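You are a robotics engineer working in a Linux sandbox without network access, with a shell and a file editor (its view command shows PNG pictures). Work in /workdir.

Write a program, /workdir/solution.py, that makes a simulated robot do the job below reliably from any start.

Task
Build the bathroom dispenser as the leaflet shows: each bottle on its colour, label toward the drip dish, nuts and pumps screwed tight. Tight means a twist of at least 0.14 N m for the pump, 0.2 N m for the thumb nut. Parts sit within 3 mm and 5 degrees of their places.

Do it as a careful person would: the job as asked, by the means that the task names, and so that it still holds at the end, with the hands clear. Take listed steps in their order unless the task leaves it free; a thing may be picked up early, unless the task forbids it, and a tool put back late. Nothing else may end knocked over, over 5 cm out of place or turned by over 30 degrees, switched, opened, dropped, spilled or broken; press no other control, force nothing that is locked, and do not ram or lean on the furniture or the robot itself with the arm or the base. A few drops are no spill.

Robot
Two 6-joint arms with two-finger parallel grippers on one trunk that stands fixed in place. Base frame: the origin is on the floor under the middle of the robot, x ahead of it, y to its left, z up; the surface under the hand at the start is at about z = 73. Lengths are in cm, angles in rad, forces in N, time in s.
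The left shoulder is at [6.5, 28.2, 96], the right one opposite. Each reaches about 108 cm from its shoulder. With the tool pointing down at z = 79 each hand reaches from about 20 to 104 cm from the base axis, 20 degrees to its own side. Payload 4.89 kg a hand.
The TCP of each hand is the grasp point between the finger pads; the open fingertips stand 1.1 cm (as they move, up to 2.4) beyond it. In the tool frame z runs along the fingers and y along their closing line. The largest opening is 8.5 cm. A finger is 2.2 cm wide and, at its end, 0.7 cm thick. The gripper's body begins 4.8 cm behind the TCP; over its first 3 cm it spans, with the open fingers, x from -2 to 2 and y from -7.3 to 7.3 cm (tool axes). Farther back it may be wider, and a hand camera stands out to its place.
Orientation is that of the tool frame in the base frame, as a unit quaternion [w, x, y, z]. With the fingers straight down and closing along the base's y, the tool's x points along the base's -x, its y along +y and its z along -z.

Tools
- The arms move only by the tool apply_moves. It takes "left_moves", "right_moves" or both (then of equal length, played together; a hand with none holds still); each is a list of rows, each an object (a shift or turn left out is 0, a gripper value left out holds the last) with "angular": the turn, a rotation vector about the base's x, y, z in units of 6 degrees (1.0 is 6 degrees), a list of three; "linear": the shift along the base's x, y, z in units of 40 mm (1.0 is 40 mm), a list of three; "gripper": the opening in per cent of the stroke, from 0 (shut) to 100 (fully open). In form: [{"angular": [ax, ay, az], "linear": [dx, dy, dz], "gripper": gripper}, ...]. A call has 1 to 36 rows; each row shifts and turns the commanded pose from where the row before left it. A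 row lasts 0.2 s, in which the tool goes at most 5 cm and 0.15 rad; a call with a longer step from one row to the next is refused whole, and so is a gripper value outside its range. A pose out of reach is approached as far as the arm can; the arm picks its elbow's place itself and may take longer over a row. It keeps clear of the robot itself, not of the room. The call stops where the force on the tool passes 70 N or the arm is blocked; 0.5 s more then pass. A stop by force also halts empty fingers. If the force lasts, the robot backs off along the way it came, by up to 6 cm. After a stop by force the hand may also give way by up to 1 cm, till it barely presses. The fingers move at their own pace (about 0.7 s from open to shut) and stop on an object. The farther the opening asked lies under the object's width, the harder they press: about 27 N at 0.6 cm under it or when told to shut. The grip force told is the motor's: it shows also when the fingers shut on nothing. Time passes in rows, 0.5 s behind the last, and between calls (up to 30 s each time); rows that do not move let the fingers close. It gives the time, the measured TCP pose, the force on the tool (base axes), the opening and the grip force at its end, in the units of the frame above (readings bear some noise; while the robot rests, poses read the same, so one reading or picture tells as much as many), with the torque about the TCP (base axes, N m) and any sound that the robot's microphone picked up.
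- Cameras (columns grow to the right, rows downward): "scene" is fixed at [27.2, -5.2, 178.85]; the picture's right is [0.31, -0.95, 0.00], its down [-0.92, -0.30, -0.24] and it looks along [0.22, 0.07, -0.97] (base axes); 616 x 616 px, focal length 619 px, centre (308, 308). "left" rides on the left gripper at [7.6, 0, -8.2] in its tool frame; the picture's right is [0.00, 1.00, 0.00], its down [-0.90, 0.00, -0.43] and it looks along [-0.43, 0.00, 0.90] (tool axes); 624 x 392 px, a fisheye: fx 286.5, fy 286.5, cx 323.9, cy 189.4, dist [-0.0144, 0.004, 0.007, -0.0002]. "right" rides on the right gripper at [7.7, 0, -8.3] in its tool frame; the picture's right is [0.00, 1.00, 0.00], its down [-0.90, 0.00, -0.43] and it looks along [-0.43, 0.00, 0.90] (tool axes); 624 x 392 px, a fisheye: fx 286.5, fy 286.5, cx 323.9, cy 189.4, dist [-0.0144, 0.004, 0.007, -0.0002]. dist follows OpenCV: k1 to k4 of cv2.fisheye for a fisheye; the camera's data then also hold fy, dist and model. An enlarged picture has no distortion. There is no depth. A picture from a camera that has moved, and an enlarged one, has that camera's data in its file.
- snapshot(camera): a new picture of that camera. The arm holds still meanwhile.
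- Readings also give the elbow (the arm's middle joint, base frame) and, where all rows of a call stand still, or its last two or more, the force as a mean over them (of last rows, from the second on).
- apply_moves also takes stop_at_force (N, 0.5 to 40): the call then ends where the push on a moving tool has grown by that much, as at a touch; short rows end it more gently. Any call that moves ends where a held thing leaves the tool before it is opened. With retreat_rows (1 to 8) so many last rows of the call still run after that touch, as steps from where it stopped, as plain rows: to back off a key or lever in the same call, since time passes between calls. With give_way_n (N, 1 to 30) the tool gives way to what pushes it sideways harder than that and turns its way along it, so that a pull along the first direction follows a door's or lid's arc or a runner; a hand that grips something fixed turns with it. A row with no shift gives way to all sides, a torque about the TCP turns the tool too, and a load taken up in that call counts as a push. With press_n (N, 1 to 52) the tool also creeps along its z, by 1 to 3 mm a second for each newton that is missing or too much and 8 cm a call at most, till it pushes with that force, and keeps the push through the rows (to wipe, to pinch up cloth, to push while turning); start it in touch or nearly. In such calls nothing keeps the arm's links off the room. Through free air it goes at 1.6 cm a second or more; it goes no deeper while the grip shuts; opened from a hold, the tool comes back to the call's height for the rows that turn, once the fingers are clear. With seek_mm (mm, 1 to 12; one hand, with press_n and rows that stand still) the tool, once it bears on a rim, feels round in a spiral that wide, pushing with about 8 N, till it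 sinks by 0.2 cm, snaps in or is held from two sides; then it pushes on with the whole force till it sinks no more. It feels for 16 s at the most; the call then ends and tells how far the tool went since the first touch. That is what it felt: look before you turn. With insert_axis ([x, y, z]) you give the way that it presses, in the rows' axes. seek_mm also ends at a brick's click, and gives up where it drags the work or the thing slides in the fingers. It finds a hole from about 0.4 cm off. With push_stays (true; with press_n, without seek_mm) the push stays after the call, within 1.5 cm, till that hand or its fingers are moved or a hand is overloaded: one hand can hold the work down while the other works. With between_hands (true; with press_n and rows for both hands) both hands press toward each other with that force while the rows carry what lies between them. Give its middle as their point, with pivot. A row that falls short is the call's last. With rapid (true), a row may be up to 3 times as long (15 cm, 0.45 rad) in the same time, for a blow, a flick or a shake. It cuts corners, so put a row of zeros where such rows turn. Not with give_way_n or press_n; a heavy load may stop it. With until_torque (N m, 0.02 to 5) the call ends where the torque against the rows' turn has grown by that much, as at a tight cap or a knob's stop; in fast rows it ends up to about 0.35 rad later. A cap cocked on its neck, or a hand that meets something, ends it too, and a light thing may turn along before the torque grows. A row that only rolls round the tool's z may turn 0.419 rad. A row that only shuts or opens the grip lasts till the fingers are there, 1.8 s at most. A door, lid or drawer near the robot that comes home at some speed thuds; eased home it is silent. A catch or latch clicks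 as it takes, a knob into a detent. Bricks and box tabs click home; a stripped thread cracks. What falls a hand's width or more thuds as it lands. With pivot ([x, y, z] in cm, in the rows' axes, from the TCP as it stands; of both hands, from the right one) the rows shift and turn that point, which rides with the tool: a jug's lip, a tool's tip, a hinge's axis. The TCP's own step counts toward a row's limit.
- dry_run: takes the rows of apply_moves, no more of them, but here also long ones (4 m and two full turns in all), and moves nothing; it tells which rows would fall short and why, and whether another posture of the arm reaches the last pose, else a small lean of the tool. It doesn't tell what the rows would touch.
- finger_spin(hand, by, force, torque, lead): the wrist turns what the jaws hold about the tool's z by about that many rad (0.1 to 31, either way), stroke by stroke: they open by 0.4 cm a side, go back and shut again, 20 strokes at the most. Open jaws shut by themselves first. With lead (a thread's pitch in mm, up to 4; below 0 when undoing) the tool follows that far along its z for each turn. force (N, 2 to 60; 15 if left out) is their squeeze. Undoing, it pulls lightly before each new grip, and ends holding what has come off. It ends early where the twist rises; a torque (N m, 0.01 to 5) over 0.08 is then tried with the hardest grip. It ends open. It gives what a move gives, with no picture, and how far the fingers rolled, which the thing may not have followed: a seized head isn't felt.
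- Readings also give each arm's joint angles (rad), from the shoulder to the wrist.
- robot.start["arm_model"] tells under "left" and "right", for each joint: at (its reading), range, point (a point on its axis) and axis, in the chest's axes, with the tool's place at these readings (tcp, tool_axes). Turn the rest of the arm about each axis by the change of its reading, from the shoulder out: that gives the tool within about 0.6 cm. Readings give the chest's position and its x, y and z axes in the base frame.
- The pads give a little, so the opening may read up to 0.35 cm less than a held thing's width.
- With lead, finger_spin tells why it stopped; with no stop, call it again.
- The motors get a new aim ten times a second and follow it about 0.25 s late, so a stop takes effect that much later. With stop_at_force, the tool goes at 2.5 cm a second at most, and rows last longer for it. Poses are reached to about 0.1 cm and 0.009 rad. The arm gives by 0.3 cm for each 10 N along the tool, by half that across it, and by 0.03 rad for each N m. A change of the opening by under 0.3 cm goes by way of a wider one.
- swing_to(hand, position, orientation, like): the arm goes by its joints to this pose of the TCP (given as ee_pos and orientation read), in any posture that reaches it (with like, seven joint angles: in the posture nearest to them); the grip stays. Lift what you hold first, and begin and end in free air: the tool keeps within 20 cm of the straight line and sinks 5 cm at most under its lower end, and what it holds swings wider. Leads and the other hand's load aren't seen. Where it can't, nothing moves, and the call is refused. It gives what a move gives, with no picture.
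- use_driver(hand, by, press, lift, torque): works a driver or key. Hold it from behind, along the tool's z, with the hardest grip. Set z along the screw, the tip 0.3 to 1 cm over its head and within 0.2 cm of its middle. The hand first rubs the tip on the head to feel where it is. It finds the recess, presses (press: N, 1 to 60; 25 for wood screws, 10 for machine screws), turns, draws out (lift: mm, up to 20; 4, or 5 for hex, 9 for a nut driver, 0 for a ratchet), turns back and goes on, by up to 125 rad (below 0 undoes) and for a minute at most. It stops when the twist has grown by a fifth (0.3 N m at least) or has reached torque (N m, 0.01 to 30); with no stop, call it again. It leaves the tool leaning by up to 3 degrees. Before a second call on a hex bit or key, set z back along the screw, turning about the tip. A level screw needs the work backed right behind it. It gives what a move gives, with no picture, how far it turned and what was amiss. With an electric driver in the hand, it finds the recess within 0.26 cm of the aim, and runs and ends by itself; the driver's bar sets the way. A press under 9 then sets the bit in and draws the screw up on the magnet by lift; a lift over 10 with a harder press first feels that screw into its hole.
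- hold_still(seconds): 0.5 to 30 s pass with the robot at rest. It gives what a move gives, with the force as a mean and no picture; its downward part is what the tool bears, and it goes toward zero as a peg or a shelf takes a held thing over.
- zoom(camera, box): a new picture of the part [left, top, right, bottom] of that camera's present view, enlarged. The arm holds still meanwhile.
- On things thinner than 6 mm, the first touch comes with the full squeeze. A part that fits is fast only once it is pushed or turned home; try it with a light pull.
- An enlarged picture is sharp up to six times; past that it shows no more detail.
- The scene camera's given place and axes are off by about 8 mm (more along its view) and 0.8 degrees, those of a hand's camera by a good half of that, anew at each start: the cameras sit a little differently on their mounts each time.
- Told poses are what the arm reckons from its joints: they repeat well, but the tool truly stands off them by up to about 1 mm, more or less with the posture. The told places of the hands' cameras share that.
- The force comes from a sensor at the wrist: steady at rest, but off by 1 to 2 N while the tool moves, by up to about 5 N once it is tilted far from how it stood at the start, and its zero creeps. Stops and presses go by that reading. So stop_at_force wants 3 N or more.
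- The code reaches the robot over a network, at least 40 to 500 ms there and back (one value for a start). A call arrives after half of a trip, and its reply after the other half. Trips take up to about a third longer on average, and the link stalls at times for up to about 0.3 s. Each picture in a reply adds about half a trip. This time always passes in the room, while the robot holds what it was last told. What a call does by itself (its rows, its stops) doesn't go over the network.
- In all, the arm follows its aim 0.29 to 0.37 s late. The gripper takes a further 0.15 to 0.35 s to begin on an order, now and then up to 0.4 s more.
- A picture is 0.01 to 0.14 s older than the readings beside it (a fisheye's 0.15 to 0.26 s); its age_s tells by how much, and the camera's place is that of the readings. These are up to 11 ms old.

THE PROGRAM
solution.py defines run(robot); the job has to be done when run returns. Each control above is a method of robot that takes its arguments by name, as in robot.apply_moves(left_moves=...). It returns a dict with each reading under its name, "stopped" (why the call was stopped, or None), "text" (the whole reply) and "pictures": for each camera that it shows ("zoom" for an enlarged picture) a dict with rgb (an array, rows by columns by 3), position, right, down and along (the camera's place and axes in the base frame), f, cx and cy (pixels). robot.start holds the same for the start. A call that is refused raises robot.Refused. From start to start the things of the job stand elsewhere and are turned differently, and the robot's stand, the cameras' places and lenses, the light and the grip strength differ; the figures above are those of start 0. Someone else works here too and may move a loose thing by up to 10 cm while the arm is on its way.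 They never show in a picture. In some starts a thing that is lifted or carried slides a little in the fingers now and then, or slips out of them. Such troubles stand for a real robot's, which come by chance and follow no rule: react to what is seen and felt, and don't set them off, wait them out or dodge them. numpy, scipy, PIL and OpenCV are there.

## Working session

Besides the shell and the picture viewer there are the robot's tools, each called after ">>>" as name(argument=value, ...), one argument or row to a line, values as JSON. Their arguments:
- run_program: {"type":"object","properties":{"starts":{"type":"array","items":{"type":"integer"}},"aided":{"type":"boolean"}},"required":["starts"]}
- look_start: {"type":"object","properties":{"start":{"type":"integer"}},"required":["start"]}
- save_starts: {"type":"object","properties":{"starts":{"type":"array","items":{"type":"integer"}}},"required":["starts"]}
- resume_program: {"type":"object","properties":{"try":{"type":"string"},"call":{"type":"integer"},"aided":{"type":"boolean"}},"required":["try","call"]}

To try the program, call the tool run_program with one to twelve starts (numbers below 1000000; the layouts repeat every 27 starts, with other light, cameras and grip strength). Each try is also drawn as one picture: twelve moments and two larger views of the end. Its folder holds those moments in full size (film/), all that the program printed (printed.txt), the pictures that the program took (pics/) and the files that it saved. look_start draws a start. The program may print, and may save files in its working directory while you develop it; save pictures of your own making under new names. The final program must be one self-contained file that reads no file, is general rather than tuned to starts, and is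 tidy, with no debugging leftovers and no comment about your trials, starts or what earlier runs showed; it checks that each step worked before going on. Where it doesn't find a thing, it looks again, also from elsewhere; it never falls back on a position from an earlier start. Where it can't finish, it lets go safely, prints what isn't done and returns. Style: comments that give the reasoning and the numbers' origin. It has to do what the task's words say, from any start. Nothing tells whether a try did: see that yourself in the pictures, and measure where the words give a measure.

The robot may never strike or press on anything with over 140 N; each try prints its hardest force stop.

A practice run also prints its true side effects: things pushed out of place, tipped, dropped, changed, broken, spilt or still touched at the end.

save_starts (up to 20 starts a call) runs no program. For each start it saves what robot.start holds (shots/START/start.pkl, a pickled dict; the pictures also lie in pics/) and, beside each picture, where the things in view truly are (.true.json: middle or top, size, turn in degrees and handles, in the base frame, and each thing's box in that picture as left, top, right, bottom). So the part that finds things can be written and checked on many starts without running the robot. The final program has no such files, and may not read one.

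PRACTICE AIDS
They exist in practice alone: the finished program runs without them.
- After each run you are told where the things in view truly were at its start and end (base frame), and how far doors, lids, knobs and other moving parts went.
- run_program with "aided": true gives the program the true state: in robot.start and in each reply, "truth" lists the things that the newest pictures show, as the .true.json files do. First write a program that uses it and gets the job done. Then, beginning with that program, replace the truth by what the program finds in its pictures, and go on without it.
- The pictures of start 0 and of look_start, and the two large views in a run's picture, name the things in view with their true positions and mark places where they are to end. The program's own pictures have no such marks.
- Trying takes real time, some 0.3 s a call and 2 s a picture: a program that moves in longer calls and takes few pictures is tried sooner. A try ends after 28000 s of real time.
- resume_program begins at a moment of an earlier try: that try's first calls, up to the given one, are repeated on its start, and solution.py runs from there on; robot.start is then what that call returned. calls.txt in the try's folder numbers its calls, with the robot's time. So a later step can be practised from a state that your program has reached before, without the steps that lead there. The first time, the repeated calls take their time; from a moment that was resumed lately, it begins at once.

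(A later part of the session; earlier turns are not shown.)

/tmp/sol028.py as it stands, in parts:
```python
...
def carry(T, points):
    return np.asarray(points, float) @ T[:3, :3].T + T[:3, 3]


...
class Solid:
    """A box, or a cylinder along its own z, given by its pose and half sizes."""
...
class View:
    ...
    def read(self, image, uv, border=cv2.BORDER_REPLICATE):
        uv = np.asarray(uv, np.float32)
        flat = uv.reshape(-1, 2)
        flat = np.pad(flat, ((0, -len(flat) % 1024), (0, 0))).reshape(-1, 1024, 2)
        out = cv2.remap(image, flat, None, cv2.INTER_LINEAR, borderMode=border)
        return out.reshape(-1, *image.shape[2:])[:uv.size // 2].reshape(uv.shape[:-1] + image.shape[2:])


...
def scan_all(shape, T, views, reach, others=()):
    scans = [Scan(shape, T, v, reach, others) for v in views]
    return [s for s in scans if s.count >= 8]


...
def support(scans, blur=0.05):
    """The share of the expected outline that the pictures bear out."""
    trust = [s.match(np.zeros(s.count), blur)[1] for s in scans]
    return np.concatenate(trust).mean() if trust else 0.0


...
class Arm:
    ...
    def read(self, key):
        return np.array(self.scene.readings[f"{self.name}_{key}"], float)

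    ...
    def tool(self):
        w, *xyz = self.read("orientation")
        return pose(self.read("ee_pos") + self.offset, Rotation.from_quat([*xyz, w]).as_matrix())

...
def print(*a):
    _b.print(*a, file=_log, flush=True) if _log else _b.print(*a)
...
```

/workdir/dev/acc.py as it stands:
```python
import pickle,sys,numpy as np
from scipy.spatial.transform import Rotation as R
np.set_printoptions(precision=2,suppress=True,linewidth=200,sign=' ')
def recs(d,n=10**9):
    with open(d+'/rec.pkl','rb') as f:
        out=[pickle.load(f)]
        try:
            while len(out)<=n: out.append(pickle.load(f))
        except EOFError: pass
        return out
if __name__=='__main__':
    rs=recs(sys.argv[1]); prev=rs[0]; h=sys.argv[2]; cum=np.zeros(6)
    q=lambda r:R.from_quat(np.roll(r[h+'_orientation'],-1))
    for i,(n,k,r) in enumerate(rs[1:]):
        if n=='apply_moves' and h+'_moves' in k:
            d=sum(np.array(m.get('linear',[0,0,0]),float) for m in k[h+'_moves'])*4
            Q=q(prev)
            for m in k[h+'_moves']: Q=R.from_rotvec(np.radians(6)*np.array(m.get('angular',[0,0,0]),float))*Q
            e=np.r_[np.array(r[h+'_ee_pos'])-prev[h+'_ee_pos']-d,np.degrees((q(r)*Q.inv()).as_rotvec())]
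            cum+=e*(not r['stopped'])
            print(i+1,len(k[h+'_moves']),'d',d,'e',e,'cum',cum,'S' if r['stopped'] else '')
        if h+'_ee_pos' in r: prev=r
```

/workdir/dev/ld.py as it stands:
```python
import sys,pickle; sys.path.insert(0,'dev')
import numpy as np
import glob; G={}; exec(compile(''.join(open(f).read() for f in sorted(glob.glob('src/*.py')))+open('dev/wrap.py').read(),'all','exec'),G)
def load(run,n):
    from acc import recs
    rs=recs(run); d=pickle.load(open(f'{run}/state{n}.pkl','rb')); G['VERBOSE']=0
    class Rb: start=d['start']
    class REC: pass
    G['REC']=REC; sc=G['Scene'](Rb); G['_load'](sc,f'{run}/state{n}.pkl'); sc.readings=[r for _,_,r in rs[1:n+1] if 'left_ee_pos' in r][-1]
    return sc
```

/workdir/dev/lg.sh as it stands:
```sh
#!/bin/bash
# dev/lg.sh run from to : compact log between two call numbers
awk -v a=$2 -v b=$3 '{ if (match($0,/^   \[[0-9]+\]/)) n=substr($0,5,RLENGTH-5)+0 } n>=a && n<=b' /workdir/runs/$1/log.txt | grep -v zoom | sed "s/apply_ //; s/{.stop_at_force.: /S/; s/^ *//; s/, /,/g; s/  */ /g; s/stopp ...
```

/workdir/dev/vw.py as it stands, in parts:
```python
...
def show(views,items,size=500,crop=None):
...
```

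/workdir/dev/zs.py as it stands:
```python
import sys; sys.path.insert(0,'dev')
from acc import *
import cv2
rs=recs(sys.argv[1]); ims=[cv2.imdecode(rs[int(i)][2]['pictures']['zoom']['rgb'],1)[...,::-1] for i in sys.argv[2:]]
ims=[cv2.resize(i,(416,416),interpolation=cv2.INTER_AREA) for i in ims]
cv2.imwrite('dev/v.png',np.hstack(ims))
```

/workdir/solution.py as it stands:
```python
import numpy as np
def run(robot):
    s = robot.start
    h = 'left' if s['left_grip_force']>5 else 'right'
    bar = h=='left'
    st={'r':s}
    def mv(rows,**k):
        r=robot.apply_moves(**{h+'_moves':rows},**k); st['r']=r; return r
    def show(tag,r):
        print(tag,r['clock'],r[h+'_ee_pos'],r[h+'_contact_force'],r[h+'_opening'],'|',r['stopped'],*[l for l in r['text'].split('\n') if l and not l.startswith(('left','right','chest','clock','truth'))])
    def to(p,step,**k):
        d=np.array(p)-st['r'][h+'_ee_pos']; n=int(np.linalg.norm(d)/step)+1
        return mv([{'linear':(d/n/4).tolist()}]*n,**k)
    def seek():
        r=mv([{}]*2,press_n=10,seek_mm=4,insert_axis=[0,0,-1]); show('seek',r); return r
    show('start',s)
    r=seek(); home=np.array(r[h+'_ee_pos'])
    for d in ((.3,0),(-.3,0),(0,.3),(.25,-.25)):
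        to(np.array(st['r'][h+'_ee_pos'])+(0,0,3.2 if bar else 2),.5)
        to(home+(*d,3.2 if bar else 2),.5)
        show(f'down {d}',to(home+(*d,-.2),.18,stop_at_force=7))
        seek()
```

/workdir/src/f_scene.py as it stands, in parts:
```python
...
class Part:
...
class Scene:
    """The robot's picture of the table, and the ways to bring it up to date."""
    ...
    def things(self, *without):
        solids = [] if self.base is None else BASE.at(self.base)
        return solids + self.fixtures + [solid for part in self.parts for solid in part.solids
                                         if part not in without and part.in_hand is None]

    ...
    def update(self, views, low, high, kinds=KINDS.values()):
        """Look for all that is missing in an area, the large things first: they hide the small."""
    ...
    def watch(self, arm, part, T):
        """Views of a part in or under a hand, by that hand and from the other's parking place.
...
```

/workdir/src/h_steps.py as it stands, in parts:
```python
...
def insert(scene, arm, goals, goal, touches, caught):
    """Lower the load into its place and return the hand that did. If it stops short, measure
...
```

```bash
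cd /workdir; sed -n 305,352p /tmp/l15 | cut -c1-140; dev/lg.sh 028_start14 0 2000 140 > /tmp/l14; a=$(grep -n "sit right" /tmp/l14 | head -1 | cut -d: -f1); sed -n "$((a-32)),$((a+3))p" /tmp/l14
```

```text
fit None v2 s0.56 [58.68 13.89 91.87] yaw -90.0 tilt 179.1 d [ 0.06 -0.21 0.09] 0.6
fit None v2 s0.37 [58.69 13.38 91.91] yaw -90.0 tilt 179.2 d [0.06 0.78 0.12] 0.6
fit None v2 s0.64 [58.68 11.43 91.89] yaw -90.0 tilt 179.4 d [0.06 0.33 0.1 ] 0.2
fit None v2 s0.66 [58.72 10.01 91.93] yaw -90.1 tilt 178.5 d [0.1 0.41 0.14] 1.2
fit None v2 s0.54 [58.68 8.8 91.9 ] yaw -90.0 tilt 179.9 d [0.06 0.7 0.1 ] 0.3
fit None v2 s0.40 [58.71 5.82 91.79] yaw -89.6 tilt 177.7 d [ 0.1 -0.78 -0.01] 2.5
fit None v2 s0.59 [58.69 5.2 91.92] yaw -89.9 tilt 179.7 d [0.08 0.1 0.11] 0.4
fit None v2 s0.61 [58.71 4.02 92.21] yaw -89.8 tilt 175.9 d [0.09 0.42 0.4 ] 3.9
[160] 395s r n6 p[58.46,22.12,91.57] F[-0.4,0.6,-1.6] Tz-0.01 op4.2/23.9 
[161] 398s r n17 S7.0} p[58.48,22.15,88.06] F[-0.3,0.3,-0.9] Tz-0.02 op4.2/23.6 STOP15
[162] 400s r n5 S20.0} p[58.48,22.15,88.02] F[-1.2,-0.4,11.5] Tz-0.01 op4.2/23.5 
The bar did not go home (0.5 cm short); lifting it to try again.
[163] 402s r n4 p[58.46,22.14,90.89] F[-0.3,0.3,-2.1] Tz-0.03 op4.2/24.1 
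[164] 404s r n3 p[58.48,22.16,91.56] F[0.0,0.4,-2.4] Tz-0.03 op4.2/24.2 
fit None v1 s0.66 [0.07 0.01 0.07] yaw 0.0 tilt 0.0 d [0.07 0.01 0.07] 0.0
fit None v1 s0.67 [ 0.06 -0. 0.09] yaw 0.0 tilt 0.0 d [ 0.06 -0. 0.09] 0.0
fit None v2 s0.39 [58.48 22.14 91.61] yaw -90.8 tilt 178.4 d [-0.04 0. 0.05] 1.0
fit None v2 s0.50 [58.43 22.47 91.27] yaw -90.5 tilt 172.2 d [-0.09 0.33 -0.28] 7.4
fit None v2 s0.70 [58.45 22.48 91.25] yaw -90.4 tilt 169.8 d [-0.07 0.34 -0.3 ] 9.8
[167] 407s r n4 p[58.56,21.72,91.78] F[-0.2,1.2,-2.0] Tz-0.01 op4.2/24.2 
[168] 412s r n17 S7.0} p[58.51,21.78,87.99] F[-0.8,0.0,-1.3] Tz-0.02 op4.2/23.8 STOP17
[169] 413s r n1 p[58.51,21.79,88.02] F[-0.8,0.6,0.0] Tz-0.02 op5.05/0.0 
[170] 416s r n7 p[58.41,20.63,94.86] F[-0.3,0.9,-0.4] Tz-0.01 op5.05/0.0 
fit None v1 s0.58 [0.06 0. 0.02] yaw -0.0 tilt 0.0 d [0.06 0. 0.02] 0.0
fit None v1 s0.66 [0.06 0.06 0.1 ] yaw 0.0 tilt 0.0 d [0.06 0.06 0.1 ] 0.0
fit BAR v2 s0.32 [58.65 16.22 85.58] yaw 1.2 tilt 0.0 d [0.05 0.18 0.15] 1.2
fit BAR v2 s0.34 [58.39 15.84 85.32] yaw -1.0 tilt 0.3 d [-0.21 -0.2 -0.12] 1.0
fit BAR v2 s0.38 [58.54 16.29 86.27] yaw 0.1 tilt 6.1 d [-0.06 0.25 0.84] 6.1
The bar sits 2.6 mm and 6.1 degrees off its place.
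[173] 421s r n13 p[47.58,-14.22,110.51] F[-1.1,1.4,-0.4] Tz-0.12 op8.53/0.1 
[174] 424s l n8 p[59.27,33.29,108.14] F[-0.9,0.8,0.4] Tz0.05 op8.53/0.0 
[176] 427s l n10 p[63.26,13.19,105.3] F[-0.1,2.4,2.4] Tz0.14 op8.53/0.0 
[178] 431s l n10 p[49.34,13.07,103.65] F[0.9,0.9,-0.2] Tz0.07 op8.53/0.1 
fit BAR v3 s0.34 [58.53 16.18 86.21] yaw -0.2 tilt 6.4 d [-0.01 -0.12 -0.06] 1.5
fit BAR v3 s0.38 [58.56 16.19 86.75] yaw -0.3 tilt 6.4 d [ 0.02 -0.1 0.48] 4.1
fit BAR v3 s0.53 [58.56 16.18 86.75] yaw 0.0 tilt 9.7 d [ 0.02 -0.12 0.48] 6.3
fit BAR v3 s0.83 [58.55 22.05 85.73] yaw 0.0 tilt 10.3 d [-0.01 -0.23 -0.05] 7.1
fit BAR v3 s0.34 [58.53 10.25 87.35] yaw -0.3 tilt 6.0 d [ 0.01 -0.06 0.59] 3.2
fit BAR v3 s0.36 [58.52 10.27 86.83] yaw -0.2 tilt 3.7 d [ 0.01 -0.05 0.07] 8.0
The bar sits 60.1 mm and 10.3 degrees off its place.
! Trying again,since the bar does not sit right.
[180] 437s l n12 p[47.56,46.41,110.36] F[-0.4,0.1,-0.9] Tz0.02 op8.53/0.1 
[181] 441s r n13 p[58.59,22.19,95.19] F[0.1,-0.6,-0.7] Tz-0.03 op6.05/0.1 
fit BAR v1 s0.87 [58.58 22. 85.74] yaw 0.1 tilt 10.3 d [ 0.02 -0.05 0.01] 0.0
fit PUMP v1 s0.67 [69.25 5.38 74.8 ] yaw -87.3 tilt 93.1 d [-0.07 0.09 -0.03] 1.6
fit PUMP v1 s0.68 [69.24 5.38 74.81] yaw -87.3 tilt 93.1 d [-0.08 0.09 -0.02] 1.6
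[183] 445s r n16 S7.0} p[58.61,20.92,88.27] F[0.1,0.0,0.5] Tz-0.03 op6.05/0.2 
[184] 448s r n1 p[58.6,20.93,88.28] F[0.5,0.1,0.4] Tz-0.03 op4.2/23.4 
STATE bottle 102
[103] 221s r n15 p[52.62,-34.53,110.3] F[-1.0,0.0,0.6] Tz-0.04 op8.51/0.0 
[104] 225s l n14 p[52.01,22.84,89.72] F[-0.2,0.4,1.0] Tz0.01 op6.44/0.1 
fit BOTTLE v1 s0.76 [52.19 22.76 72.76] yaw 92.7 tilt 0.0 d [ 0.08 -0.06 -0.1 ] 0.2
fit NUT v1 s0.82 [43.26 15.14 72.85] yaw -1.1 tilt 0.0 d [ 0.02 0. -0.01] 0.1
[106] 229s l n16 S7.0} p[52.13,22.66,82.71] F[0.5,-0.1,-0.3] Tz0.03 op6.44/0.1 
[107] 231s l n1 p[52.16,22.61,82.73] F[-0.7,0.7,0.2] Tz0.02 op4.6/30.6 
[108] 233s l n4 S25} p[52.18,22.6,84.2] F[-0.7,-0.1,-2.6] Tz-0.01 op4.6/30.4 
[109] 234s l n1 p[52.18,22.62,84.66] F[-0.4,0.3,-3.1] Tz-0.01 op4.6/30.3 
[110] 240s l n24 p[63.52,1.81,95.81] F[-0.8,0.2,-2.5] Tz0.0 op4.6/31.3 
fit None v1 s0.64 [-0.01 0.03 -0.02] yaw -0.0 tilt 0.0 d [-0.01 0.03 -0.02] 0.0
fit None v1 s0.66 [-0.05 0.16 0.14] yaw -0.0 tilt 0.0 d [-0.05 0.16 0.14] 0.0
fit None v2 s0.71 [63.49 1.68 95.75] yaw 90.7 tilt 179.8 d [-0.09 -0.15 0.03] 0.6
[113] 242s l n3 p[63.68,1.98,95.72] F[-0.5,0.0,-1.9] Tz0.01 op4.6/31.0 
[114] 249s l n30 S7.0} p[63.59,1.96,84.76] F[0.3,0.4,-2.1] Tz0.01 op4.6/31.1 STOP30
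[115] 250s l n1 p[63.58,1.95,84.79] F[-0.3,0.0,0.1] Tz-0.01 op5.57/0.0 
[116] 252s l n7 p[63.44,1.91,91.74] F[-0.2,0.4,-0.3] Tz-0.01 op5.57/0.0 
fit None v1 s0.76 [-0.03 0.04 -0.07] yaw -0.0 tilt 0.0 d [-0.03 0.04 -0.07] 0.0
fit None v1 s0.72 [-0.01 0.2 0.13] yaw 0.0 tilt 0.0 d [-0.01 0.2 0.13] 0.0
fit BOTTLE v2 s0.77 [63.72 1.82 74.87] yaw 0.6 tilt 0.4 d [ 0.11 -0.04 -0.02] 0.6
The bottle sits 1.2 mm and 89.6 degrees off its place.
[119] 255s l n5 p[63.69,2.53,100.93] F[-0.6,0.1,1.1] Tz-0.01 op8.51/0.2 
[121] 258s l n8 p[54.15,-1.6,98.09] F[-1.5,2.2,0.5] Tz-0.26 op8.51/0.1 
[123] 260s l n6 p[61.71,-4.19,99.8] F[-1.7,1.0,1.1] Tz-0.14 op8.51/0.0 
fit BOTTLE v3 s0.78 [63.69 1.91 74.84] yaw -89.7 tilt 0.2 d [-0.04 0.09 -0.03] 0.4
fit BOTTLE v3 s0.53 [63.64 1.86 86.99] yaw -90.1 tilt 179.7 d [-0.01 -0.02 -0.53] 1.0
fit BOTTLE v3 s0.49 [63.44 2.06 88.02] yaw -89.5 tilt 179.4 d [-0.21 0.17 0.5 ] 0.2
fit BOTTLE v3 s0.53 [63.65 1.86 87.03] yaw -89.9 tilt 178.4 d [-0.01 -0.02 -0.49] 2.0
fit BOTTLE v3 s0.53 [63.64 1.86 86.99] yaw 89.9 tilt 179.7 d [-0.01 -0.02 -0.53] 1.0
fit BOTTLE v3 s0.49 [63.44 2.06 88.02] yaw 90.5 tilt 179.4 d [-0.21 0.17 0.5 ] 0.2
fit BOTTLE v3 s0.53 [63.65 1.86 87.03] yaw 90.1 tilt 178.4 d [-0.01 -0.02 -0.49] 2.0
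The bottle sits 0.9 mm and 89.9 degrees off its place.
! Trying again,since the bottle does not sit right.
[125] 264s l n9 p[63.59,1.91,95.01] F[-0.7,0.5,-0.2] Tz0.0 op4.24/0.0 
fit BOTTLE v1 s0.77 [63.68 1.86 74.79] yaw -89.7 tilt 0.2 d [-0.01 -0.05 -0.05] 0.0
fit PUMP v1 s0.66 [73.99 -4.18 74.7 ] yaw -56.6 tilt 93.1 d [-0.01 0.01 -0.01] 1.1
```

```bash
cd /workdir; sed -n 284,310p /tmp/l15 | cut -c1-140; grep -n "def fit_near" -B22 -A22 src/c_fit.py
```

```text
fit BAR v1 s0.88 [42.07 16.04 74.09] yaw 0.1 tilt 0.0 d [ 0.06 -0.01 0. ] 0.0
[153] 380s r n16 S7.0} p[41.94,16.08,76.39] F[0.1,0.7,0.2] Tz0.0 op6.0/0.1 
[154] 382s r n1 p[41.94,16.07,76.39] F[0.2,0.3,-0.2] Tz-0.01 op4.2/24.0 
[155] 384s r n4 S25} p[41.97,16.06,77.95] F[0.5,0.9,-2.3] Tz-0.03 op4.2/23.7 
[156] 385s r n1 p[41.97,16.03,78.39] F[0.0,0.6,-1.9] Tz-0.02 op4.2/23.7 
[157] 390s r n16 p[58.59,16.1,91.78] F[-0.1,0.5,-1.2] Tz-0.02 op4.2/24.0 
fit None v1 s0.74 [-0.02 0.05 -0.17] yaw 0.0 tilt 0.0 d [-0.02 0.05 -0.17] 0.0
fit None v1 s0.71 [ 0.07 -0.09 0. ] yaw 0.0 tilt 0.0 d [ 0.07 -0.09 0. ] 0.0
fit None v2 s0.56 [58.7 16.03 91.94] yaw -90.1 tilt 178.9 d [ 0.07 -0.05 0.16] 0.8
fit None v2 s0.55 [58.7 16.02 91.95] yaw -90.1 tilt 179.0 d [ 0.07 -0.06 0.17] 0.7
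fit None v2 s0.55 [58.7 16.02 91.95] yaw -90.1 tilt 178.9 d [ 0.07 -0.06 0.17] 0.9
fit None v2 s0.36 [58.48 28.36 92.09] yaw -89.2 tilt 178.0 d [-0.17 -0.74 0.35] 2.4
fit None v2 s0.33 [58.63 28.14 91.94] yaw -90.0 tilt 178.9 d [-0.02 0.54 0.2 ] 1.2
fit None v2 s0.28 [58.62 25.92 91.79] yaw -89.9 tilt 179.3 d [-0.02 -0.18 0.04] 0.4
fit None v2 s0.31 [58.63 24.14 91.62] yaw -89.9 tilt 178.0 d [-0.01 -0.46 -0.13] 1.8
fit None v2 s0.36 [58.62 23.43 91.82] yaw -89.8 tilt 179.6 d [-0.02 0.33 0.07] 0.3
fit None v2 s0.51 [58.66 22.11 91.85] yaw -90.0 tilt 179.2 d [0.02 0.5 0.09] 0.5
fit None v2 s0.46 [58.68 19.89 91.82] yaw -89.9 tilt 178.4 d [ 0.05 -0.21 0.06] 1.3
fit None v2 s0.50 [58.67 18.12 91.86] yaw -90.0 tilt 179.1 d [ 0.04 -0.48 0.09] 0.6
fit None v2 s0.59 [58.61 16.42 91.91] yaw -89.4 tilt 179.0 d [-0.03 -0.68 0.14] 1.1
fit None v2 s0.56 [58.7 16.02 91.95] yaw -90.1 tilt 178.8 d [0.07 0.42 0.17] 0.9
fit None v2 s0.56 [58.68 13.89 91.87] yaw -90.0 tilt 179.1 d [ 0.06 -0.21 0.09] 0.6
fit None v2 s0.37 [58.69 13.38 91.91] yaw -90.0 tilt 179.2 d [0.06 0.78 0.12] 0.6
fit None v2 s0.64 [58.68 11.43 91.89] yaw -90.0 tilt 179.4 d [0.06 0.33 0.1 ] 0.2
fit None v2 s0.66 [58.72 10.01 91.93] yaw -90.1 tilt 178.5 d [0.1 0.41 0.14] 1.2
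fit None v2 s0.54 [58.68 8.8 91.9 ] yaw -90.0 tilt 179.9 d [0.06 0.7 0.1 ] 0.3
fit None v2 s0.40 [58.71 5.82 91.79] yaw -89.6 tilt 177.7 d [ 0.1 -0.78 -0.01] 2.5
200-    lever = np.r_[np.full(3, size), np.ones(3)]
201-    if search is not None:
202-        ranges = np.asarray(search, float) * to_rad * lever
203-        step = 0.08
204-        while np.prod(2 * np.ceil(ranges / step) + 1) > 12000:
205-            step *= 1.15
206-        tries = grid(*[span(r, step) for r in ranges]) / lever
207-        scans = scan_all(shape, T, views, np.linalg.norm(ranges) + 0.2, others)
208-        if not scans:
209-            return T, 0.0
210-        score = sum(s.rate(tries.astype(np.float32) @ (s.jacobian(T[:3, 3]) @ basis).T.astype(np.float32), 0.6 * step)
211-                    for s in scans)
212-        T = nudged(T, basis @ tries[score.argmax()])
213-    for blurs in ((0.12, 0.07), (0.05, 0.03)):
214-        scans = scan_all(shape, T, views, 0.45, others)
215-        if not scans:
216-            return T, 0.0
217-        T = nudged(T, basis @ settle(scans, [s.jacobian(T[:3, 3]) @ basis for s in scans],
218-                                     spread, np.zeros(6), blurs))
219-    return T, support(scan_all(shape, T, views, 0.2, others))
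220-
221-
222:def fit_near(shape, T, views, spread, searches, others, axes=np.eye(3)):
223-    """Fit from the expected pose, and from farther off only where that is clearly better:
224-    parallel edges, as on a thin wall, are easily taken for each other."""
225-    best = fit(shape, T, views, spread, None, others, axes)
226-    for search in searches:
227-        if best[1] < 0.7:
228-            far = fit(shape, T, views, spread, search, others, axes)
229-            best = far if far[1] > best[1] + 0.06 else best
230-    return best
231-
232-
233-def merit(shape, T, views, others):
234-    """Like the support, but summed: of two readings of a picture the one that explains more wins."""
235-    return sum((scan.match(np.zeros(scan.count), 0.06)[1] - 0.3).sum()
236-               for scan in scan_all(shape, T, views, 0.2, others))
```

```bash
cd /workdir; sed -n 1,199p src/c_fit.py; cat dev/vw.py
```

```text
# ----------------------------------------------------------------------------
# Pictures, and fitting a model's edges to them
# ----------------------------------------------------------------------------
class View:
    """One enlarged (hence undistorted) picture of a hand camera."""

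    def __init__(self, picture, arm):
        # On a log scale an edge is as strong in shade as in full light; the offset keeps
        # the grain of black areas down.
        self.tone = cv2.GaussianBlur(np.log(np.ascontiguousarray(picture["rgb"], np.float32) + 25), (0, 0), 1.0)
        self.f, self.centre = picture["f"], np.array([picture["cx"], picture["cy"]])
        self.told = pose(picture["position"], frame(np.array(picture["along"], float),
                                                    np.array(picture["right"], float)))
        self.arm = arm  # it holds the calibration, which so reaches earlier views too
        self.hand = []  # the robot's solids that may be in the way
        self.tool = None  # where the hand stood
        self.fresh = None  # if set, only the edges within this mask count

    @property
    def T(self):
        return shifted(self.told @ self.arm.mount, self.arm.offset)

    @property
    def eye(self):
        return self.T[:3, 3]

    def project(self, points):
        T = self.T
        X = (points - T[:3, 3]) @ T[:3, :3]
        depth = np.maximum(X[..., 2], 1e-3)
        return self.centre + self.f * X[..., :2] / depth[..., None], depth

    def sees(self, points, solids=(), border=3):
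        uv, depth = self.project(points)
        seen = (depth > 2) & (uv > border).all(1) & (uv < np.array(self.tone.shape[1::-1]) - border).all(1)
        # Other things count as a little larger, since they are known less well.
        for solid in (*self.hand, *solids):
            if seen.any():
                seen[seen] = ~solid.hides(self.eye, points[seen], 0.12)
        return seen

    def homography(self, origin, step=1.0):
        """From steps along x and y, on the level plane through the origin, to pixels."""
        K = np.array([[self.f, 0, self.centre[0]], [0, self.f, self.centre[1]], [0, 0, 1]])
        return K @ self.T[:3, :3].T @ np.c_[step * EX, step * EY, origin - self.eye]

    def silhouette(self, solids):
        mask = np.zeros(self.tone.shape[:2], np.uint8)
        for solid in solids:
            uv, depth = self.project(solid.skin(2.0))
            if (depth > 1).any():
                hull = cv2.convexHull(np.clip(uv[depth > 1], -5000, 5000).astype(np.int32))
                cv2.fillConvexPoly(mask, hull, 1)
        return cv2.dilate(mask, np.ones((9, 9)))

    def free(self):
        """1 where the robot's own hands do not fill the picture."""
        return 1 - self.silhouette(self.hand)

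    def changes_since(self, earlier, table, solids):
        """This view with only those edges that differ from an earlier picture from the same
        place, or that lie on the solids."""
        H = earlier.homography(table * EZ) @ np.linalg.inv(self.homography(table * EZ))
        old = cv2.warpPerspective(earlier.tone, H, self.tone.shape[1::-1], borderMode=cv2.BORDER_REPLICATE,
                                  flags=cv2.INTER_LINEAR | cv2.WARP_INVERSE_MAP)
        new = self.tone - np.median(self.tone - old, axis=(0, 1))
        # The hand comes back to within 1 mm, so what stands tall may shift by 2 px.
        near = np.ones((5, 5))
        excess = np.maximum(new - cv2.dilate(old, near), cv2.erode(old, near) - new).max(2)
        view = copy.copy(self)
        view.fresh = cv2.dilate((excess > 0.05).astype(np.uint8), np.ones((9, 9))) | self.silhouette(solids)
        return view

    def gradient(self):
        """Direction (rad) and strength (0 to 1) of the edge at each pixel."""
        gx, gy = (cv2.Sobel(self.tone, cv2.CV_32F, *d) / 8 for d in ((1, 0), (0, 1)))
        a, b = (gx * gx - gy * gy).sum(2), (2 * gx * gy).sum(2)
        square = np.hypot(a, b)
        # Only the crest of an edge counts, or strong edges would be wider than faint ones.
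        crest = square / (cv2.dilate(square, np.ones((3, 3))) + 1e-9)
        strength = crest * square / (square + 0.025 ** 2) * self.free
        return np.arctan2(b, a) / 2, strength if self.fresh is None else strength * self.fresh

    def read(self, image, uv, border=cv2.BORDER_REPLICATE):
        uv = np.asarray(uv, np.float32)
        flat = uv.reshape(-1, 2)
        flat = np.pad(flat, ((0, -len(flat) % 1024), (0, 0))).reshape(-1, 1024, 2)
        out = cv2.remap(image, flat, None, cv2.INTER_LINEAR, borderMode=border)
        return out.reshape(-1, *image.shape[2:])[:uv.size // 2].reshape(uv.shape[:-1] + image.shape[2:])


def outline(shape, T, view, others=()):
    """The points and tangents of the shape's edges that this view should show."""
    P, tangent = carry(T, shape.edges[:, :3]), shape.edges[:, 3:6] @ T[:3, :3].T
    P = P + shape.edges[:, 6:] * unit(np.cross(tangent, P - view.eye))
    seen = view.sees(P, others) & (np.abs((unit(P - view.eye) * tangent).sum(1)) < 0.97)
    for solid in shape.at(T):
        if seen.any():
            seen[seen] = ~solid.hides(view.eye, P[seen], -0.02)
    return P[seen], tangent[seen]


class Scan:
    """Edge strength along short lines across a model's outline in one view.

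    Sample i moves along its line by slope[i] . dP pixels when its point moves by dP, so any
    small change of pose can be rated by looking up these lines alone.
    """

    def __init__(self, shape, T, view, reach, others=()):
        self.view = view
        self.P, tangent = outline(shape, T, view, others)
        self.count = len(self.P)
        if not self.count:
            return
        uv, depth = view.project(self.P)
        along = unit(view.project(self.P + 0.01 * tangent)[0] - uv)
        self.across = across = np.c_[-along[:, 1], along[:, 0]]
        self.slope = np.stack([((view.project(self.P + 0.01 * e)[0] - uv) * across).sum(1) / 0.01
                               for e in np.eye(3)], 1)
        self.scale = view.f / np.median(depth)  # pixels per cm
        self.half = int(reach * self.scale) + 4
        steps = np.arange(-self.half - 1, self.half + 2)
        lines = uv[:, None] + steps[None, :, None] * across[:, None]
        tone = sum(view.read(view.tone, lines + k * along[:, None]) for k in (-2.5, 0, 2.5)) / 3
        slope = np.linalg.norm(tone[:, 2:] - tone[:, :-2], axis=2) / 2
        # Grain gives slopes of about 0.005 per pixel, the faintest true edges about 0.02.
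        self.strength = slope ** 2 / (slope ** 2 + 0.02 ** 2)
        if view.fresh is not None:
            self.strength *= view.read(view.fresh, lines[:, 1:-1])
        left, mid, right = slope[:, :-2], slope[:, 1:-1], slope[:, 2:]
        is_peak = (mid > left) & (mid >= right) & (mid > 0.008)
        vertex = (left - right) / (2 * np.minimum(left - 2 * mid + right, -1e-9))
        self.peaks = np.where(is_peak, steps[2:-2] + vertex, 1e4)
        self.weights = np.where(is_peak, self.strength[:, 1:-1], 0)

    def jacobian(self, origin):
        return np.c_[np.cross(self.P - origin, self.slope), self.slope]

    def rate(self, shifts, blur):
        """The summed edge strength for each row of pixel shifts, with a tolerance of `blur` cm."""
        sigma = max(blur * self.scale, 1.0)
        table = np.pad(self.weights, ((0, 0), (1, 1)))
        soft = table.copy()
        for k in range(1, int(2 * sigma) + 1):
            w = np.exp(-0.5 * (k / sigma) ** 2)
            soft[:, k:] = np.maximum(soft[:, k:], w * table[:, :-k])
            soft[:, :-k] = np.maximum(soft[:, :-k], w * table[:, k:])
        index = np.clip(np.rint(shifts).astype(int) + self.half, 0, 2 * self.half)
        return soft[np.arange(self.count), index].sum(-1)

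    def match(self, shift, blur):
        """For each sample the offset of its likeliest edge, and the trust in it."""
        sigma = max(blur * self.scale, 0.8)
        trust = self.weights * np.exp(-0.5 * ((self.peaks - shift[:, None]) / sigma) ** 2)
        rows, best = np.arange(self.count), trust.argmax(1)
        return np.where(trust[rows, best] > 1e-6, self.peaks[rows, best], shift), trust[rows, best]


def scan_all(shape, T, views, reach, others=()):
    scans = [Scan(shape, T, v, reach, others) for v in views]
    return [s for s in scans if s.count >= 8]


def settle(scans, jacobians, spread, start, blurs):
    """Least squares on the edges, with ever less tolerance, under a prior of this spread."""
    x = np.array(start, float)
    for blur in blurs:
        for _ in range(3):
            A, b = np.diag(1 / spread ** 2), np.zeros(len(x))
            for scan, J in zip(scans, jacobians):
                offset, trust = scan.match(J @ x, blur)
                # Neighbouring samples share their errors, so each counts as 2 px or 1 mm off.
                w = trust / (4 + (0.1 * scan.scale) ** 2)
                A += (J * w[:, None]).T @ J
                b += J.T @ (w * offset)
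            x = np.linalg.solve(A, b)
    return x


def support(scans, blur=0.05):
    """The share of the expected outline that the pictures bear out."""
    trust = [s.match(np.zeros(s.count), blur)[1] for s in scans]
    return np.concatenate(trust).mean() if trust else 0.0


def fit(shape, T, views, spread, search=None, others=(), axes=np.eye(3)):
    """Refine a pose on the views' edges; return it with its support.

    `spread` is how far it may be off: three turns (degrees) and three shifts along `axes`.
    `search` has the same form and gives the ranges that are first tried out in steps.
    """
    to_rad = np.r_[np.full(3, np.pi / 180), np.ones(3)]
    spread = np.maximum(np.asarray(spread, float) * to_rad, 1e-6)
    basis = np.kron(np.eye(2), axes)
    size = np.linalg.norm(shape.edges[:, :3], axis=1).mean()
"""helpers: views of recorded calls, and overlays"""
import sys; sys.path.insert(0,'dev')
from ld import *; from acc import recs
import cv2
globals().update({k:v for k,v in G.items() if not k.startswith('_') and k not in('print','load')})
np.set_printoptions(precision=2,suppress=True,linewidth=200)
def views_of(sc,rs,calls):
    out=[]
    for n in calls:
        sc.readings=[r for _,_,r in rs[1:n+1] if 'left_ee_pos' in r][-1]
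        _,k,r=rs[n]; arm=sc.arms[k['camera']=='right']; q=r['pictures']['zoom']
        v=View({**q,'rgb':cv2.imdecode(q['rgb'],1)},arm); v.tool=arm.tool; v.hand=[x.at(arm.tool) for x in gripper_solids(arm.opening)[:-2]]+arm.other.solids(); out.append(v)
    return out
def show(views,items,size=500,crop=None):
    ims=[]
    for v in views:
        im=np.clip(np.exp(v.tone)-25,0,255).astype(np.uint8)[...,::-1].copy(); im=cv2.resize(im,None,fx=2,fy=2)
        for (shape,T),c in zip(items,[(0,0,255),(0,255,0),(255,128,0),(255,0,255)]*3):
            for u in v.project(outline(shape,T,v)[0])[0]: cv2.circle(im,tuple(np.rint(2*u+.5).astype(int).tolist()),1,c,-1)
        if crop is not None:
            uv,d=v.project(crop[0][None]); h=2*crop[1]*v.f/d[0]; u,w=2*uv[0]
            im=cv2.warpAffine(im,np.array([[size/2/h,0,size/2-u*size/2/h],[0,size/2/h,size/2-w*size/2/h]]),(size,size))
        ims.append(cv2.resize(im,(size,size),interpolation=cv2.INTER_AREA))
    cv2.imwrite('dev/v.png',np.hstack(ims))
```

```bash
cd /workdir; cat dev/replay.py; ls runs/028_start15/*.pkl; grep -n "STATE" runs/028_start15/log.txt | tr '\n' ' '; python3 dev/zs.py runs/028_start15 158 159
```

```text
"""python3 dev/replay.py runs/NNN [calls] : run solution.py offline on the recorded replies (log in /tmp/replay/log.txt)"""
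import sys,os
def replay(d,n=10**6,src='/workdir/solution.py',pre=None,**kw):
    d=os.path.abspath(d); G={'REPLAY':(d,n),**kw}; cwd=os.getcwd()
    w=f'/tmp/replay/{os.path.basename(d)}'; os.makedirs(w,exist_ok=True); os.chdir(w)
    exec(compile(open(src).read(),src,'exec'),G); G['REPLAY']=(d,n)
    class Fake:
        start=None
        class Refused(Exception): pass
        def __getattr__(s,n): raise G['_End']()
    S=G['Scene']; init=S.__init__
    def keep(self,r): G['SC']=self; init(self,r)
    S.__init__=keep
    if pre: pre(G)
    G['run'](Fake()); os.chdir(cwd); G['_log']=None; return G
if __name__=='__main__': replay(sys.argv[1],*map(int,sys.argv[2:]))
runs/028_start15/rec.pkl
runs/028_start15/state101.pkl
runs/028_start15/state119.pkl
runs/028_start15/state134.pkl
runs/028_start15/state150.pkl
runs/028_start15/state195.pkl
runs/028_start15/state233.pkl
runs/028_start15/state265.pkl
runs/028_start15/state336.pkl
runs/028_start15/state390.pkl
runs/028_start15/state461.pkl
runs/028_start15/state47.pkl
runs/028_start15/state64.pkl
runs/028_start15/state82.pkl
runs/028_start15/truth.pkl
170:STATE survey 47 {} 196:STATE dish 64 224:STATE bottle 82 253:STATE bottle 101 282:STATE bottle 119 309:STATE sleeve 134 336:STATE sleeve 150 436:STATE bar 195 480:STATE nut 233 518:STATE nut 265 605:STATE pump 336 669:STATE pump 390 758:STATE pump 461 
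```

View /workdir/dev/v.png

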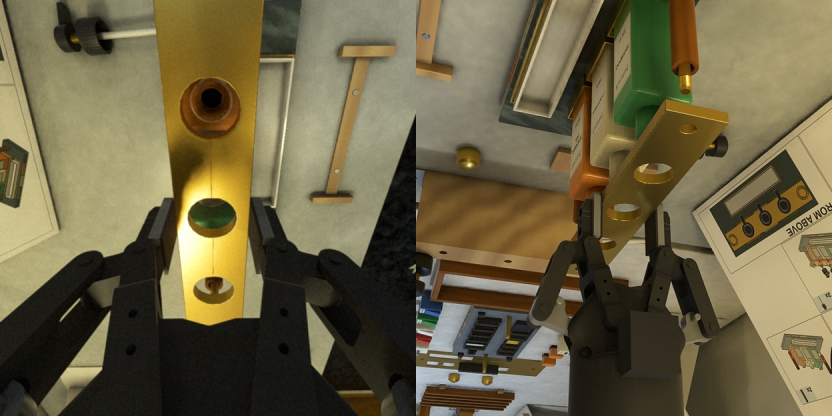

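```bash
cd /workdir; cat dev/zs.py; ls -la dev/*.png | tail -5
```

```text
import sys; sys.path.insert(0,'dev')
from acc import *
import cv2
rs=recs(sys.argv[1]); ims=[cv2.imdecode(rs[int(i)][2]['pictures']['zoom']['rgb'],1)[...,::-1] for i in sys.argv[2:]]
ims=[cv2.resize(i,(416,416),interpolation=cv2.INTER_AREA) for i in ims]
cv2.imwrite('dev/v.png',np.hstack(ims))
-rw-r--r-- 1 agent agent 5163208 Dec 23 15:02 dev/m1.png
-rw-r--r-- 1 agent agent 5387612 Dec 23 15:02 dev/m2.png
-rw-r--r-- 1 agent agent  539713 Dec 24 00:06 dev/v.png
-rw-r--r-- 1 agent agent   51485 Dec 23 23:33 dev/v1.png
-rw-r--r-- 1 agent agent  755814 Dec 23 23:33 dev/v2.png
```

```bash
cd /workdir; cat > dev/holds.py <<'E'
"""collect measure_hold cases by replaying runs with their own code from the survey state"""
import sys,os,pickle,glob; sys.path.insert(0,'dev')
import numpy as np, cv2
from acc import recs
def collect(d):
    d=os.path.abspath(d); rs=recs(d); n0=min(int(f[5:-4]) for f in os.listdir(d) if f.startswith('state'))
    G={}; exec(compile(open(d+'/solution.py').read(),'x','exec'),G); G['VERBOSE']=0
    w='/tmp/replay/'+os.path.basename(d); os.makedirs(w,exist_ok=True); cwd=os.getcwd(); os.chdir(w)
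    G['RESUME']=f'{d}/state{n0}.pkl'; cases=[]
    class Fake:
        start=[r for _,_,r in rs[1:n0+1] if 'left_ee_pos' in r][-1]; n=n0
        class Refused(Exception): pass
        def __getattr__(s,name):
            def call(**k):
                if s.n+1>=len(rs) or rs[s.n+1][0]!=name: raise G['_End']()
                s.n+=1; r=rs[s.n][2]
                return {**r,'pictures':{c:{**p,'rgb':cv2.imdecode(p['rgb'],1)} for c,p in r.get('pictures',{}).items()}}
            return call
    F=Fake(); ld=G['_load']
    def _load(sc,name):
        ld(sc,name); sc.views=sc.first_views
        for p in sc.parts: p.views=sc.first_views
    G['_load']=_load
    mh=G['measure_hold']
    def measure_hold(sc,arm):
        part=arm.load; before=part.in_hand.copy(); name=f'{w}/hold{F.n}.pkl'; G['_dump'](sc,name)
        try: mh(sc,arm)
        finally: cases.append(dict(run=d,state=name,n=F.n,n0=n0,arm=arm.name,kind=part.kind.name,before=before,after=part.in_hand.copy()))
    G['measure_hold']=measure_hold
    G['clear_hands']=lambda sc:None
    G['run'](F); os.chdir(cwd); print(d,F.n,len(rs),len(cases),flush=True); return cases
if __name__=='__main__':
    for d in sys.argv[1:]: pickle.dump(collect(d),open('/tmp/holds_'+os.path.basename(d)+'.pkl','wb'))
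E
(python3 dev/holds.py runs/028_start{15,10,6,7} 2>&1 | grep -v ^real | tail -5) & (python3 dev/holds.py runs/028_start{14,20,8,3} 2>&1 | grep -v ^real| tail -5); wait
```

```text
/workdir/runs/028_start14 477 479 14
/workdir/runs/028_start20 51 463 0
/workdir/runs/028_start8 48 494 0
/workdir/runs/028_start3 273 380 10
/workdir/runs/028_start15 461 463 15
/workdir/runs/028_start10 501 503 19
/workdir/runs/028_start6 98 591 2
/workdir/runs/028_start7 451 453 14
```

```bash
cd /workdir; cat > dev/holdev.py <<'E'
"""evaluate measure_hold on collected cases"""
import sys,glob,pickle,os; sys.path.insert(0,'dev')
from vw import *
def cases(kinds=None,runs='*'):
    for f in sorted(glob.glob(f'/tmp/holds_028_start{runs}.pkl')):
        cs=[c for c in pickle.load(open(f,'rb')) if not kinds or c['kind'] in kinds]
        if not cs: continue
        rs=recs(cs[0]['run'])
        for c in cs:
            d=pickle.load(open(c['state'],'rb')); G['VERBOSE']=0
            class Rb:
                start=d['start']; n=c['n']
                class Refused(Exception): pass
                @classmethod
                def zoom(s,**k):
                    s.n+=1; r=rs[s.n][2]; s.last=r
                    return {**r,'pictures':{c:{**p,'rgb':cv2.imdecode(p['rgb'],1)} for c,p in r.get('pictures',{}).items()}}
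            class REC: pass
            G['REC']=REC; sc=Scene(Rb)
            for k in ('base','table','pocket_colours','bare'): setattr(sc,k,d[k])
            sc.fixtures,sc.unseen=[[Solid(*s) for s in d[k]] for k in ('fixtures','unseen')]
            for n,v in d['parts']: p=Part(KINDS[n],None,[]); vars(p).update(v); sc.parts.append(p)
            for a,v in zip(sc.arms,d['arms']): a.offset,a.mount,a.grey=v; a.park=lambda:None
            while rs[Rb.n+1][0]!='zoom': Rb.n+=1
            sc.readings=[r for _,_,r in rs[1:Rb.n+1] if 'left_ee_pos' in r][-1]
            arm=sc.arms[c['arm']=='right']; arm.load=[p for p in sc.parts if p.in_hand is not None][0]
            truth=[t for k in (1,2) for t in rs[Rb.n+k][2].get('truth',[])]
            yield c,sc,arm,truth,Rb
NAMES=dict(bar='lock bar',pump='pump',nut='thumb nut',dish='drip dish',sleeve='teak',bottle='bottle')
def true_of(c,truth,T,shape):
    ts=[t for t in truth if NAMES[c['kind']] in t['name']]
    return min(ts,key=lambda t:np.linalg.norm(t['centre']-carry(T,shape.middle))) if ts else None
if __name__=='__main__':
    for c,sc,arm,truth,Rb in cases(sys.argv[1].split(',')):
        part=arm.load; t=true_of(c,truth,arm.tool@part.in_hand,part.shape); shares=[]
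        f0=G['fit']
        def spy(*a,**k):
            r=f0(*a,**k); shares.append(round(float(r[1]),2)); return r
        G['fit']=spy
        try: G['measure_hold'](sc,arm)
        except Trouble: pass
        G['fit']=f0
        e=lambda H:carry(arm.tool@H,part.shape.middle)-t['centre']
        print(c['run'][-7:],c['n'],c['kind'],'before',e(c['before']),'old',e(c['after']),'new',e(part.in_hand),shares[2:6],len(shares))
E
python3 - <<'E'
import sys; sys.path.insert(0,'dev')
from acc import *
rs=recs('runs/028_start15',160); print([t for t in rs[158][2]['truth'] if 'bar' in t['name']])
E
python3 dev/holdev.py bar
```

```text
[{'name': 'lock bar', 'centre': [58.6, 16.1, 90.0], 'size': [26.0, 4.2, 0.8], 'yaw': -90.0, 'tilt': 1, 'foot_top_z': [89.5, 90.4]}]
start10 165 bar before [-0.09  0.14 -0.11] old [ 0.09  0.01 -0.02] new [ 0.08  0.09  0.05] [0.59, 0.58, 0.6, 0.36] 23
start10 172 bar before [ 0.08 -0.04  0.  ] old [ 0.07  0.05  0.09] new [ 0.04 -0.01 -0.05] [0.68, 0.75] 4
start10 179 bar before [ 0.14  0.12  0.02] old [ 0.15  0.12 -0.03] new [ 0.12  0.1  -0.02] [0.73] 3
start10 186 bar before [ 0.15  0.13 -0.03] old [ 0.13  0.12 -0.02] new [ 0.14  0.12 -0.02] [0.9] 3
start10 193 bar before [ 0.06  0.06  0.02] old [ 0.07  0.06  0.02] new [ 0.09  0.08  0.04] [0.91] 3
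start10 200 bar before [ 0.1   0.1   0.04] old [ 0.12  0.12  0.07] new [ 0.09  0.1   0.07] [0.91] 3
start10 207 bar before [ 0.08 -0.05  7.03] old [ 0.05 -0.06  7.03] new [  0.04  11.65   7.65] [0.26, 0.21, 0.19, 0.18] 23
start14 183 bar before [ 0.09 -0.04 -0.14] old [ 0.08 -0.06 -0.07] new [ 0.07 -0.12 -0.11] [0.84] 3
start14 190 bar before [-0.06 -0.1   6.91] old [-0.06 -0.12  6.92] new [-0.06 -0.1   6.91] [0.23, 0.24, 0.18, 0.32] 23
start15 159 bar before [ 0.06  0.01 -0.04] old [ 0.11 -6.04  0.14] new [ 0.02  0.02 -0.13] [0.39, 0.52, 0.86] 5
start15 166 bar before [ 0.1  -7.2   5.95] old [-0.01 -7.18  6.72] new [ 0.1  -7.2   5.95] [0.24, 0.23, 0.28, 0.25] 23
start15 189 bar before [-0.07  0.1   6.94] old [-0.04  0.1   7.03] new [-0.07  0.1   6.94] [0.28, 0.32, 0.27, 0.21] 23
_start3 199 bar before [-0.03  0.05  6.85] old [-0.05  0.05  6.88] new [-0.03  0.05  6.85] [0.2, 0.22, 0.23, 0.24] 23
_start7 159 bar before [ 0.03 -0.04  6.6 ] old [ 0.02 -0.03  6.7 ] new [ -0.01 -11.54   7.06] [0.22, 0.27, 0.21, 0.2] 23
```

```bash
cd /workdir; sed -i "s/start=d\['start'\]; n=c\['n'\]/start=d['start']; n=int(c['state'].split('hold')[-1][:-4])/" dev/holdev.py; python3 dev/holdev.py bar,pump
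```

```text
start10 165 bar before [-0.04  0.18 -0.09] old [ 0.14  0.05  0.01] new [ 0.14  0.05  0.01] [0.59, 0.58, 0.68] 5
start10 172 bar before [ 0.09  0.01 -0.02] old [ 0.08  0.1   0.06] new [ 0.08  0.1   0.06] [0.9] 3
start10 179 bar before [ 0.07  0.05  0.09] old [ 0.08  0.05  0.04] new [ 0.08  0.05  0.04] [0.72] 3
start10 186 bar before [ 0.15  0.12 -0.03] old [ 0.12  0.1  -0.02] new [ 0.12  0.1  -0.02] [0.91] 3
start10 193 bar before [ 0.13  0.12 -0.02] old [ 0.14  0.12 -0.02] new [ 0.14  0.12 -0.02] [0.9] 3
start10 200 bar before [ 0.07  0.06  0.02] old [ 0.09  0.08  0.05] new [ 0.09  0.08  0.05] [0.91] 3
start10 207 bar before [ 0.12  0.12  0.07] old [ 0.09  0.1   0.07] new [ 0.09  0.1   0.07] [0.91] 3
start10 261 pump before [ 0.14  0.03  0.07] old [ 0.12  0.08 -0.08] new [ 0.12  0.08 -0.08] [0.66, 0.52] 4
start10 333 pump before [ 0.08  0.1  -0.18] old [ 0.09  0.16 -0.14] new [ 0.09  0.16 -0.14] [0.83] 3
start10 398 pump before [ 0.25  0.12 -0.18] old [ 0.27  0.11 -0.13] new [ 0.27  0.11 -0.13] [0.81] 3
start10 455 pump before [ 0.02  0.01 -0.24] old [ 0.12  0.   -0.11] new [ 0.12  0.   -0.11] [0.7, 0.78] 4
start14 183 bar before [ 0.08 -0.08 -0.11] old [ 0.06 -0.1  -0.04] new [ 0.06 -0.1  -0.04] [0.9] 3
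start14 190 bar before [ 0.08 -0.06 -0.07] old [ 0.08 -0.09 -0.06] new [ 0.08 -0.09 -0.06] [0.9] 3
start14 318 pump before [ 0.1  -0.05 -0.25] old [ 0.29 -0.27 -0.06] new [ 0.29 -0.27 -0.06] [0.66, 0.68, 0.68] 5
start14 372 pump before [-0.07  0.04 -0.08] old [-0.07  0.05 -0.17] new [-0.07  0.05 -0.17] [0.65, 0.64, 0.53] 5
start14 433 pump before [ 0.   -0.04  0.17] old [ 0.3  -0.01  0.11] new [ 0.3  -0.01  0.11] [0.68, 0.7, 0.68] 5
start15 159 bar before [ 0.02 -0.04 -0.12] old [ 0.08 -6.09  0.04] new [ 0.08 -6.09  0.04] [0.56, 0.55, 0.55, 0.36] 23
start15 166 bar before [ 0.11 -6.04  0.14] old [ 0.  -5.9  0.9] new [ 0.  -5.9  0.9] [0.39, 0.5, 0.7] 5
start15 189 bar before [ 0.1   0.03 -0.07] old [ 0.13  0.02  0.02] new [ 0.13  0.02  0.02] [0.91] 3
start15 292 pump before [ 0.14  0.05 -0.16] old [ 0.17  0.09 -0.15] new [ 0.17  0.09 -0.15] [0.86] 3
start15 345 pump before [ 0.52  0.12 -0.08] old [ 0.48  0.16 -0.1 ] new [ 0.48  0.16 -0.1 ] [0.75] 3
start15 400 pump before [ 0.06  0.06 -0.06] old [ 0.08  0.2  -0.07] new [ 0.08  0.2  -0.07] [] 2
start15 411 pump before [ 0.02 -0.03  0.14] old [ 0.17  0.01 -0.04] new [ 0.17  0.01 -0.04] [0.86] 3
_start3 199 bar before [ 0.08  0.1  -0.11] old [ 0.06  0.09 -0.08] new [ 0.06  0.09 -0.08] [0.92] 3
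_start7 159 bar before [ 0.09 -0.03 -0.12] old [ 0.08 -0.03 -0.02] new [ 0.08 -0.03 -0.02] [0.92] 3
_start7 270 pump before [ 0.01  0.04 -0.16] old [ 0.06  0.02 -0.12] new [ 0.06  0.02 -0.12] [0.83] 3
_start7 328 pump before [ 0.14  0.03 -0.01] old [-0.03 -0.17  0.1 ] new [-0.03 -0.17  0.1 ] [0.6, 0.73] 4
_start7 339 pump before [ 0.07 -0.04 -0.11] old [ 0.05 -0.04 -0.07] new [ 0.05 -0.04 -0.07] [0.8] 3
_start7 395 pump before [ 0.09  0.03 -0.01] old [ 0.01  0.01 -0.15] new [ 0.01  0.01 -0.15] [0.77] 3
_start7 406 pump before [-0.02 -0.02 -0.02] old [ 0.05  0.03 -0.04] new [ 0.05  0.03 -0.04] [0.81] 3
```

```bash
cd /workdir; cat > /tmp/h1.py <<'E'
import sys; sys.path.insert(0,'dev')
from holdev import *
for c,sc,arm,truth,Rb in cases(['bar'],'15'):
    part=arm.load; T=arm.tool@part.in_hand; views=sc.watch(arm,part,T); others=sc.things()
    for v in views:
        print([ (s.count, round(support([s]),2)) for s in scan_all(BAR,T,[v],0.2,others)], end=' ')
        F,s=G['_fit'](BAR,T,[v],(1,1,1,.3,.3,.3),(0,0,0,.3,.3,.3),others); print((F-T)[:3,3],round(s,2))
    F,s=G['_fit'](BAR,T,views,(1,1,1,.3,.3,.3),(0,0,0,.3,.3,.3),others); print((F-T)[:3,3],round(s,2))
    for v in views: v.hand=v.hand[:13]
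    show(views,[(BAR,T)],700); break
E
python3 /tmp/h1.py
```

```text
[(245, np.float64(0.59))] [ 0.04 -0.04  0.17] 0.93
[] [ 0.  0.  0.] 0.0
[ 0.04 -0.04  0.17] 0.56
```

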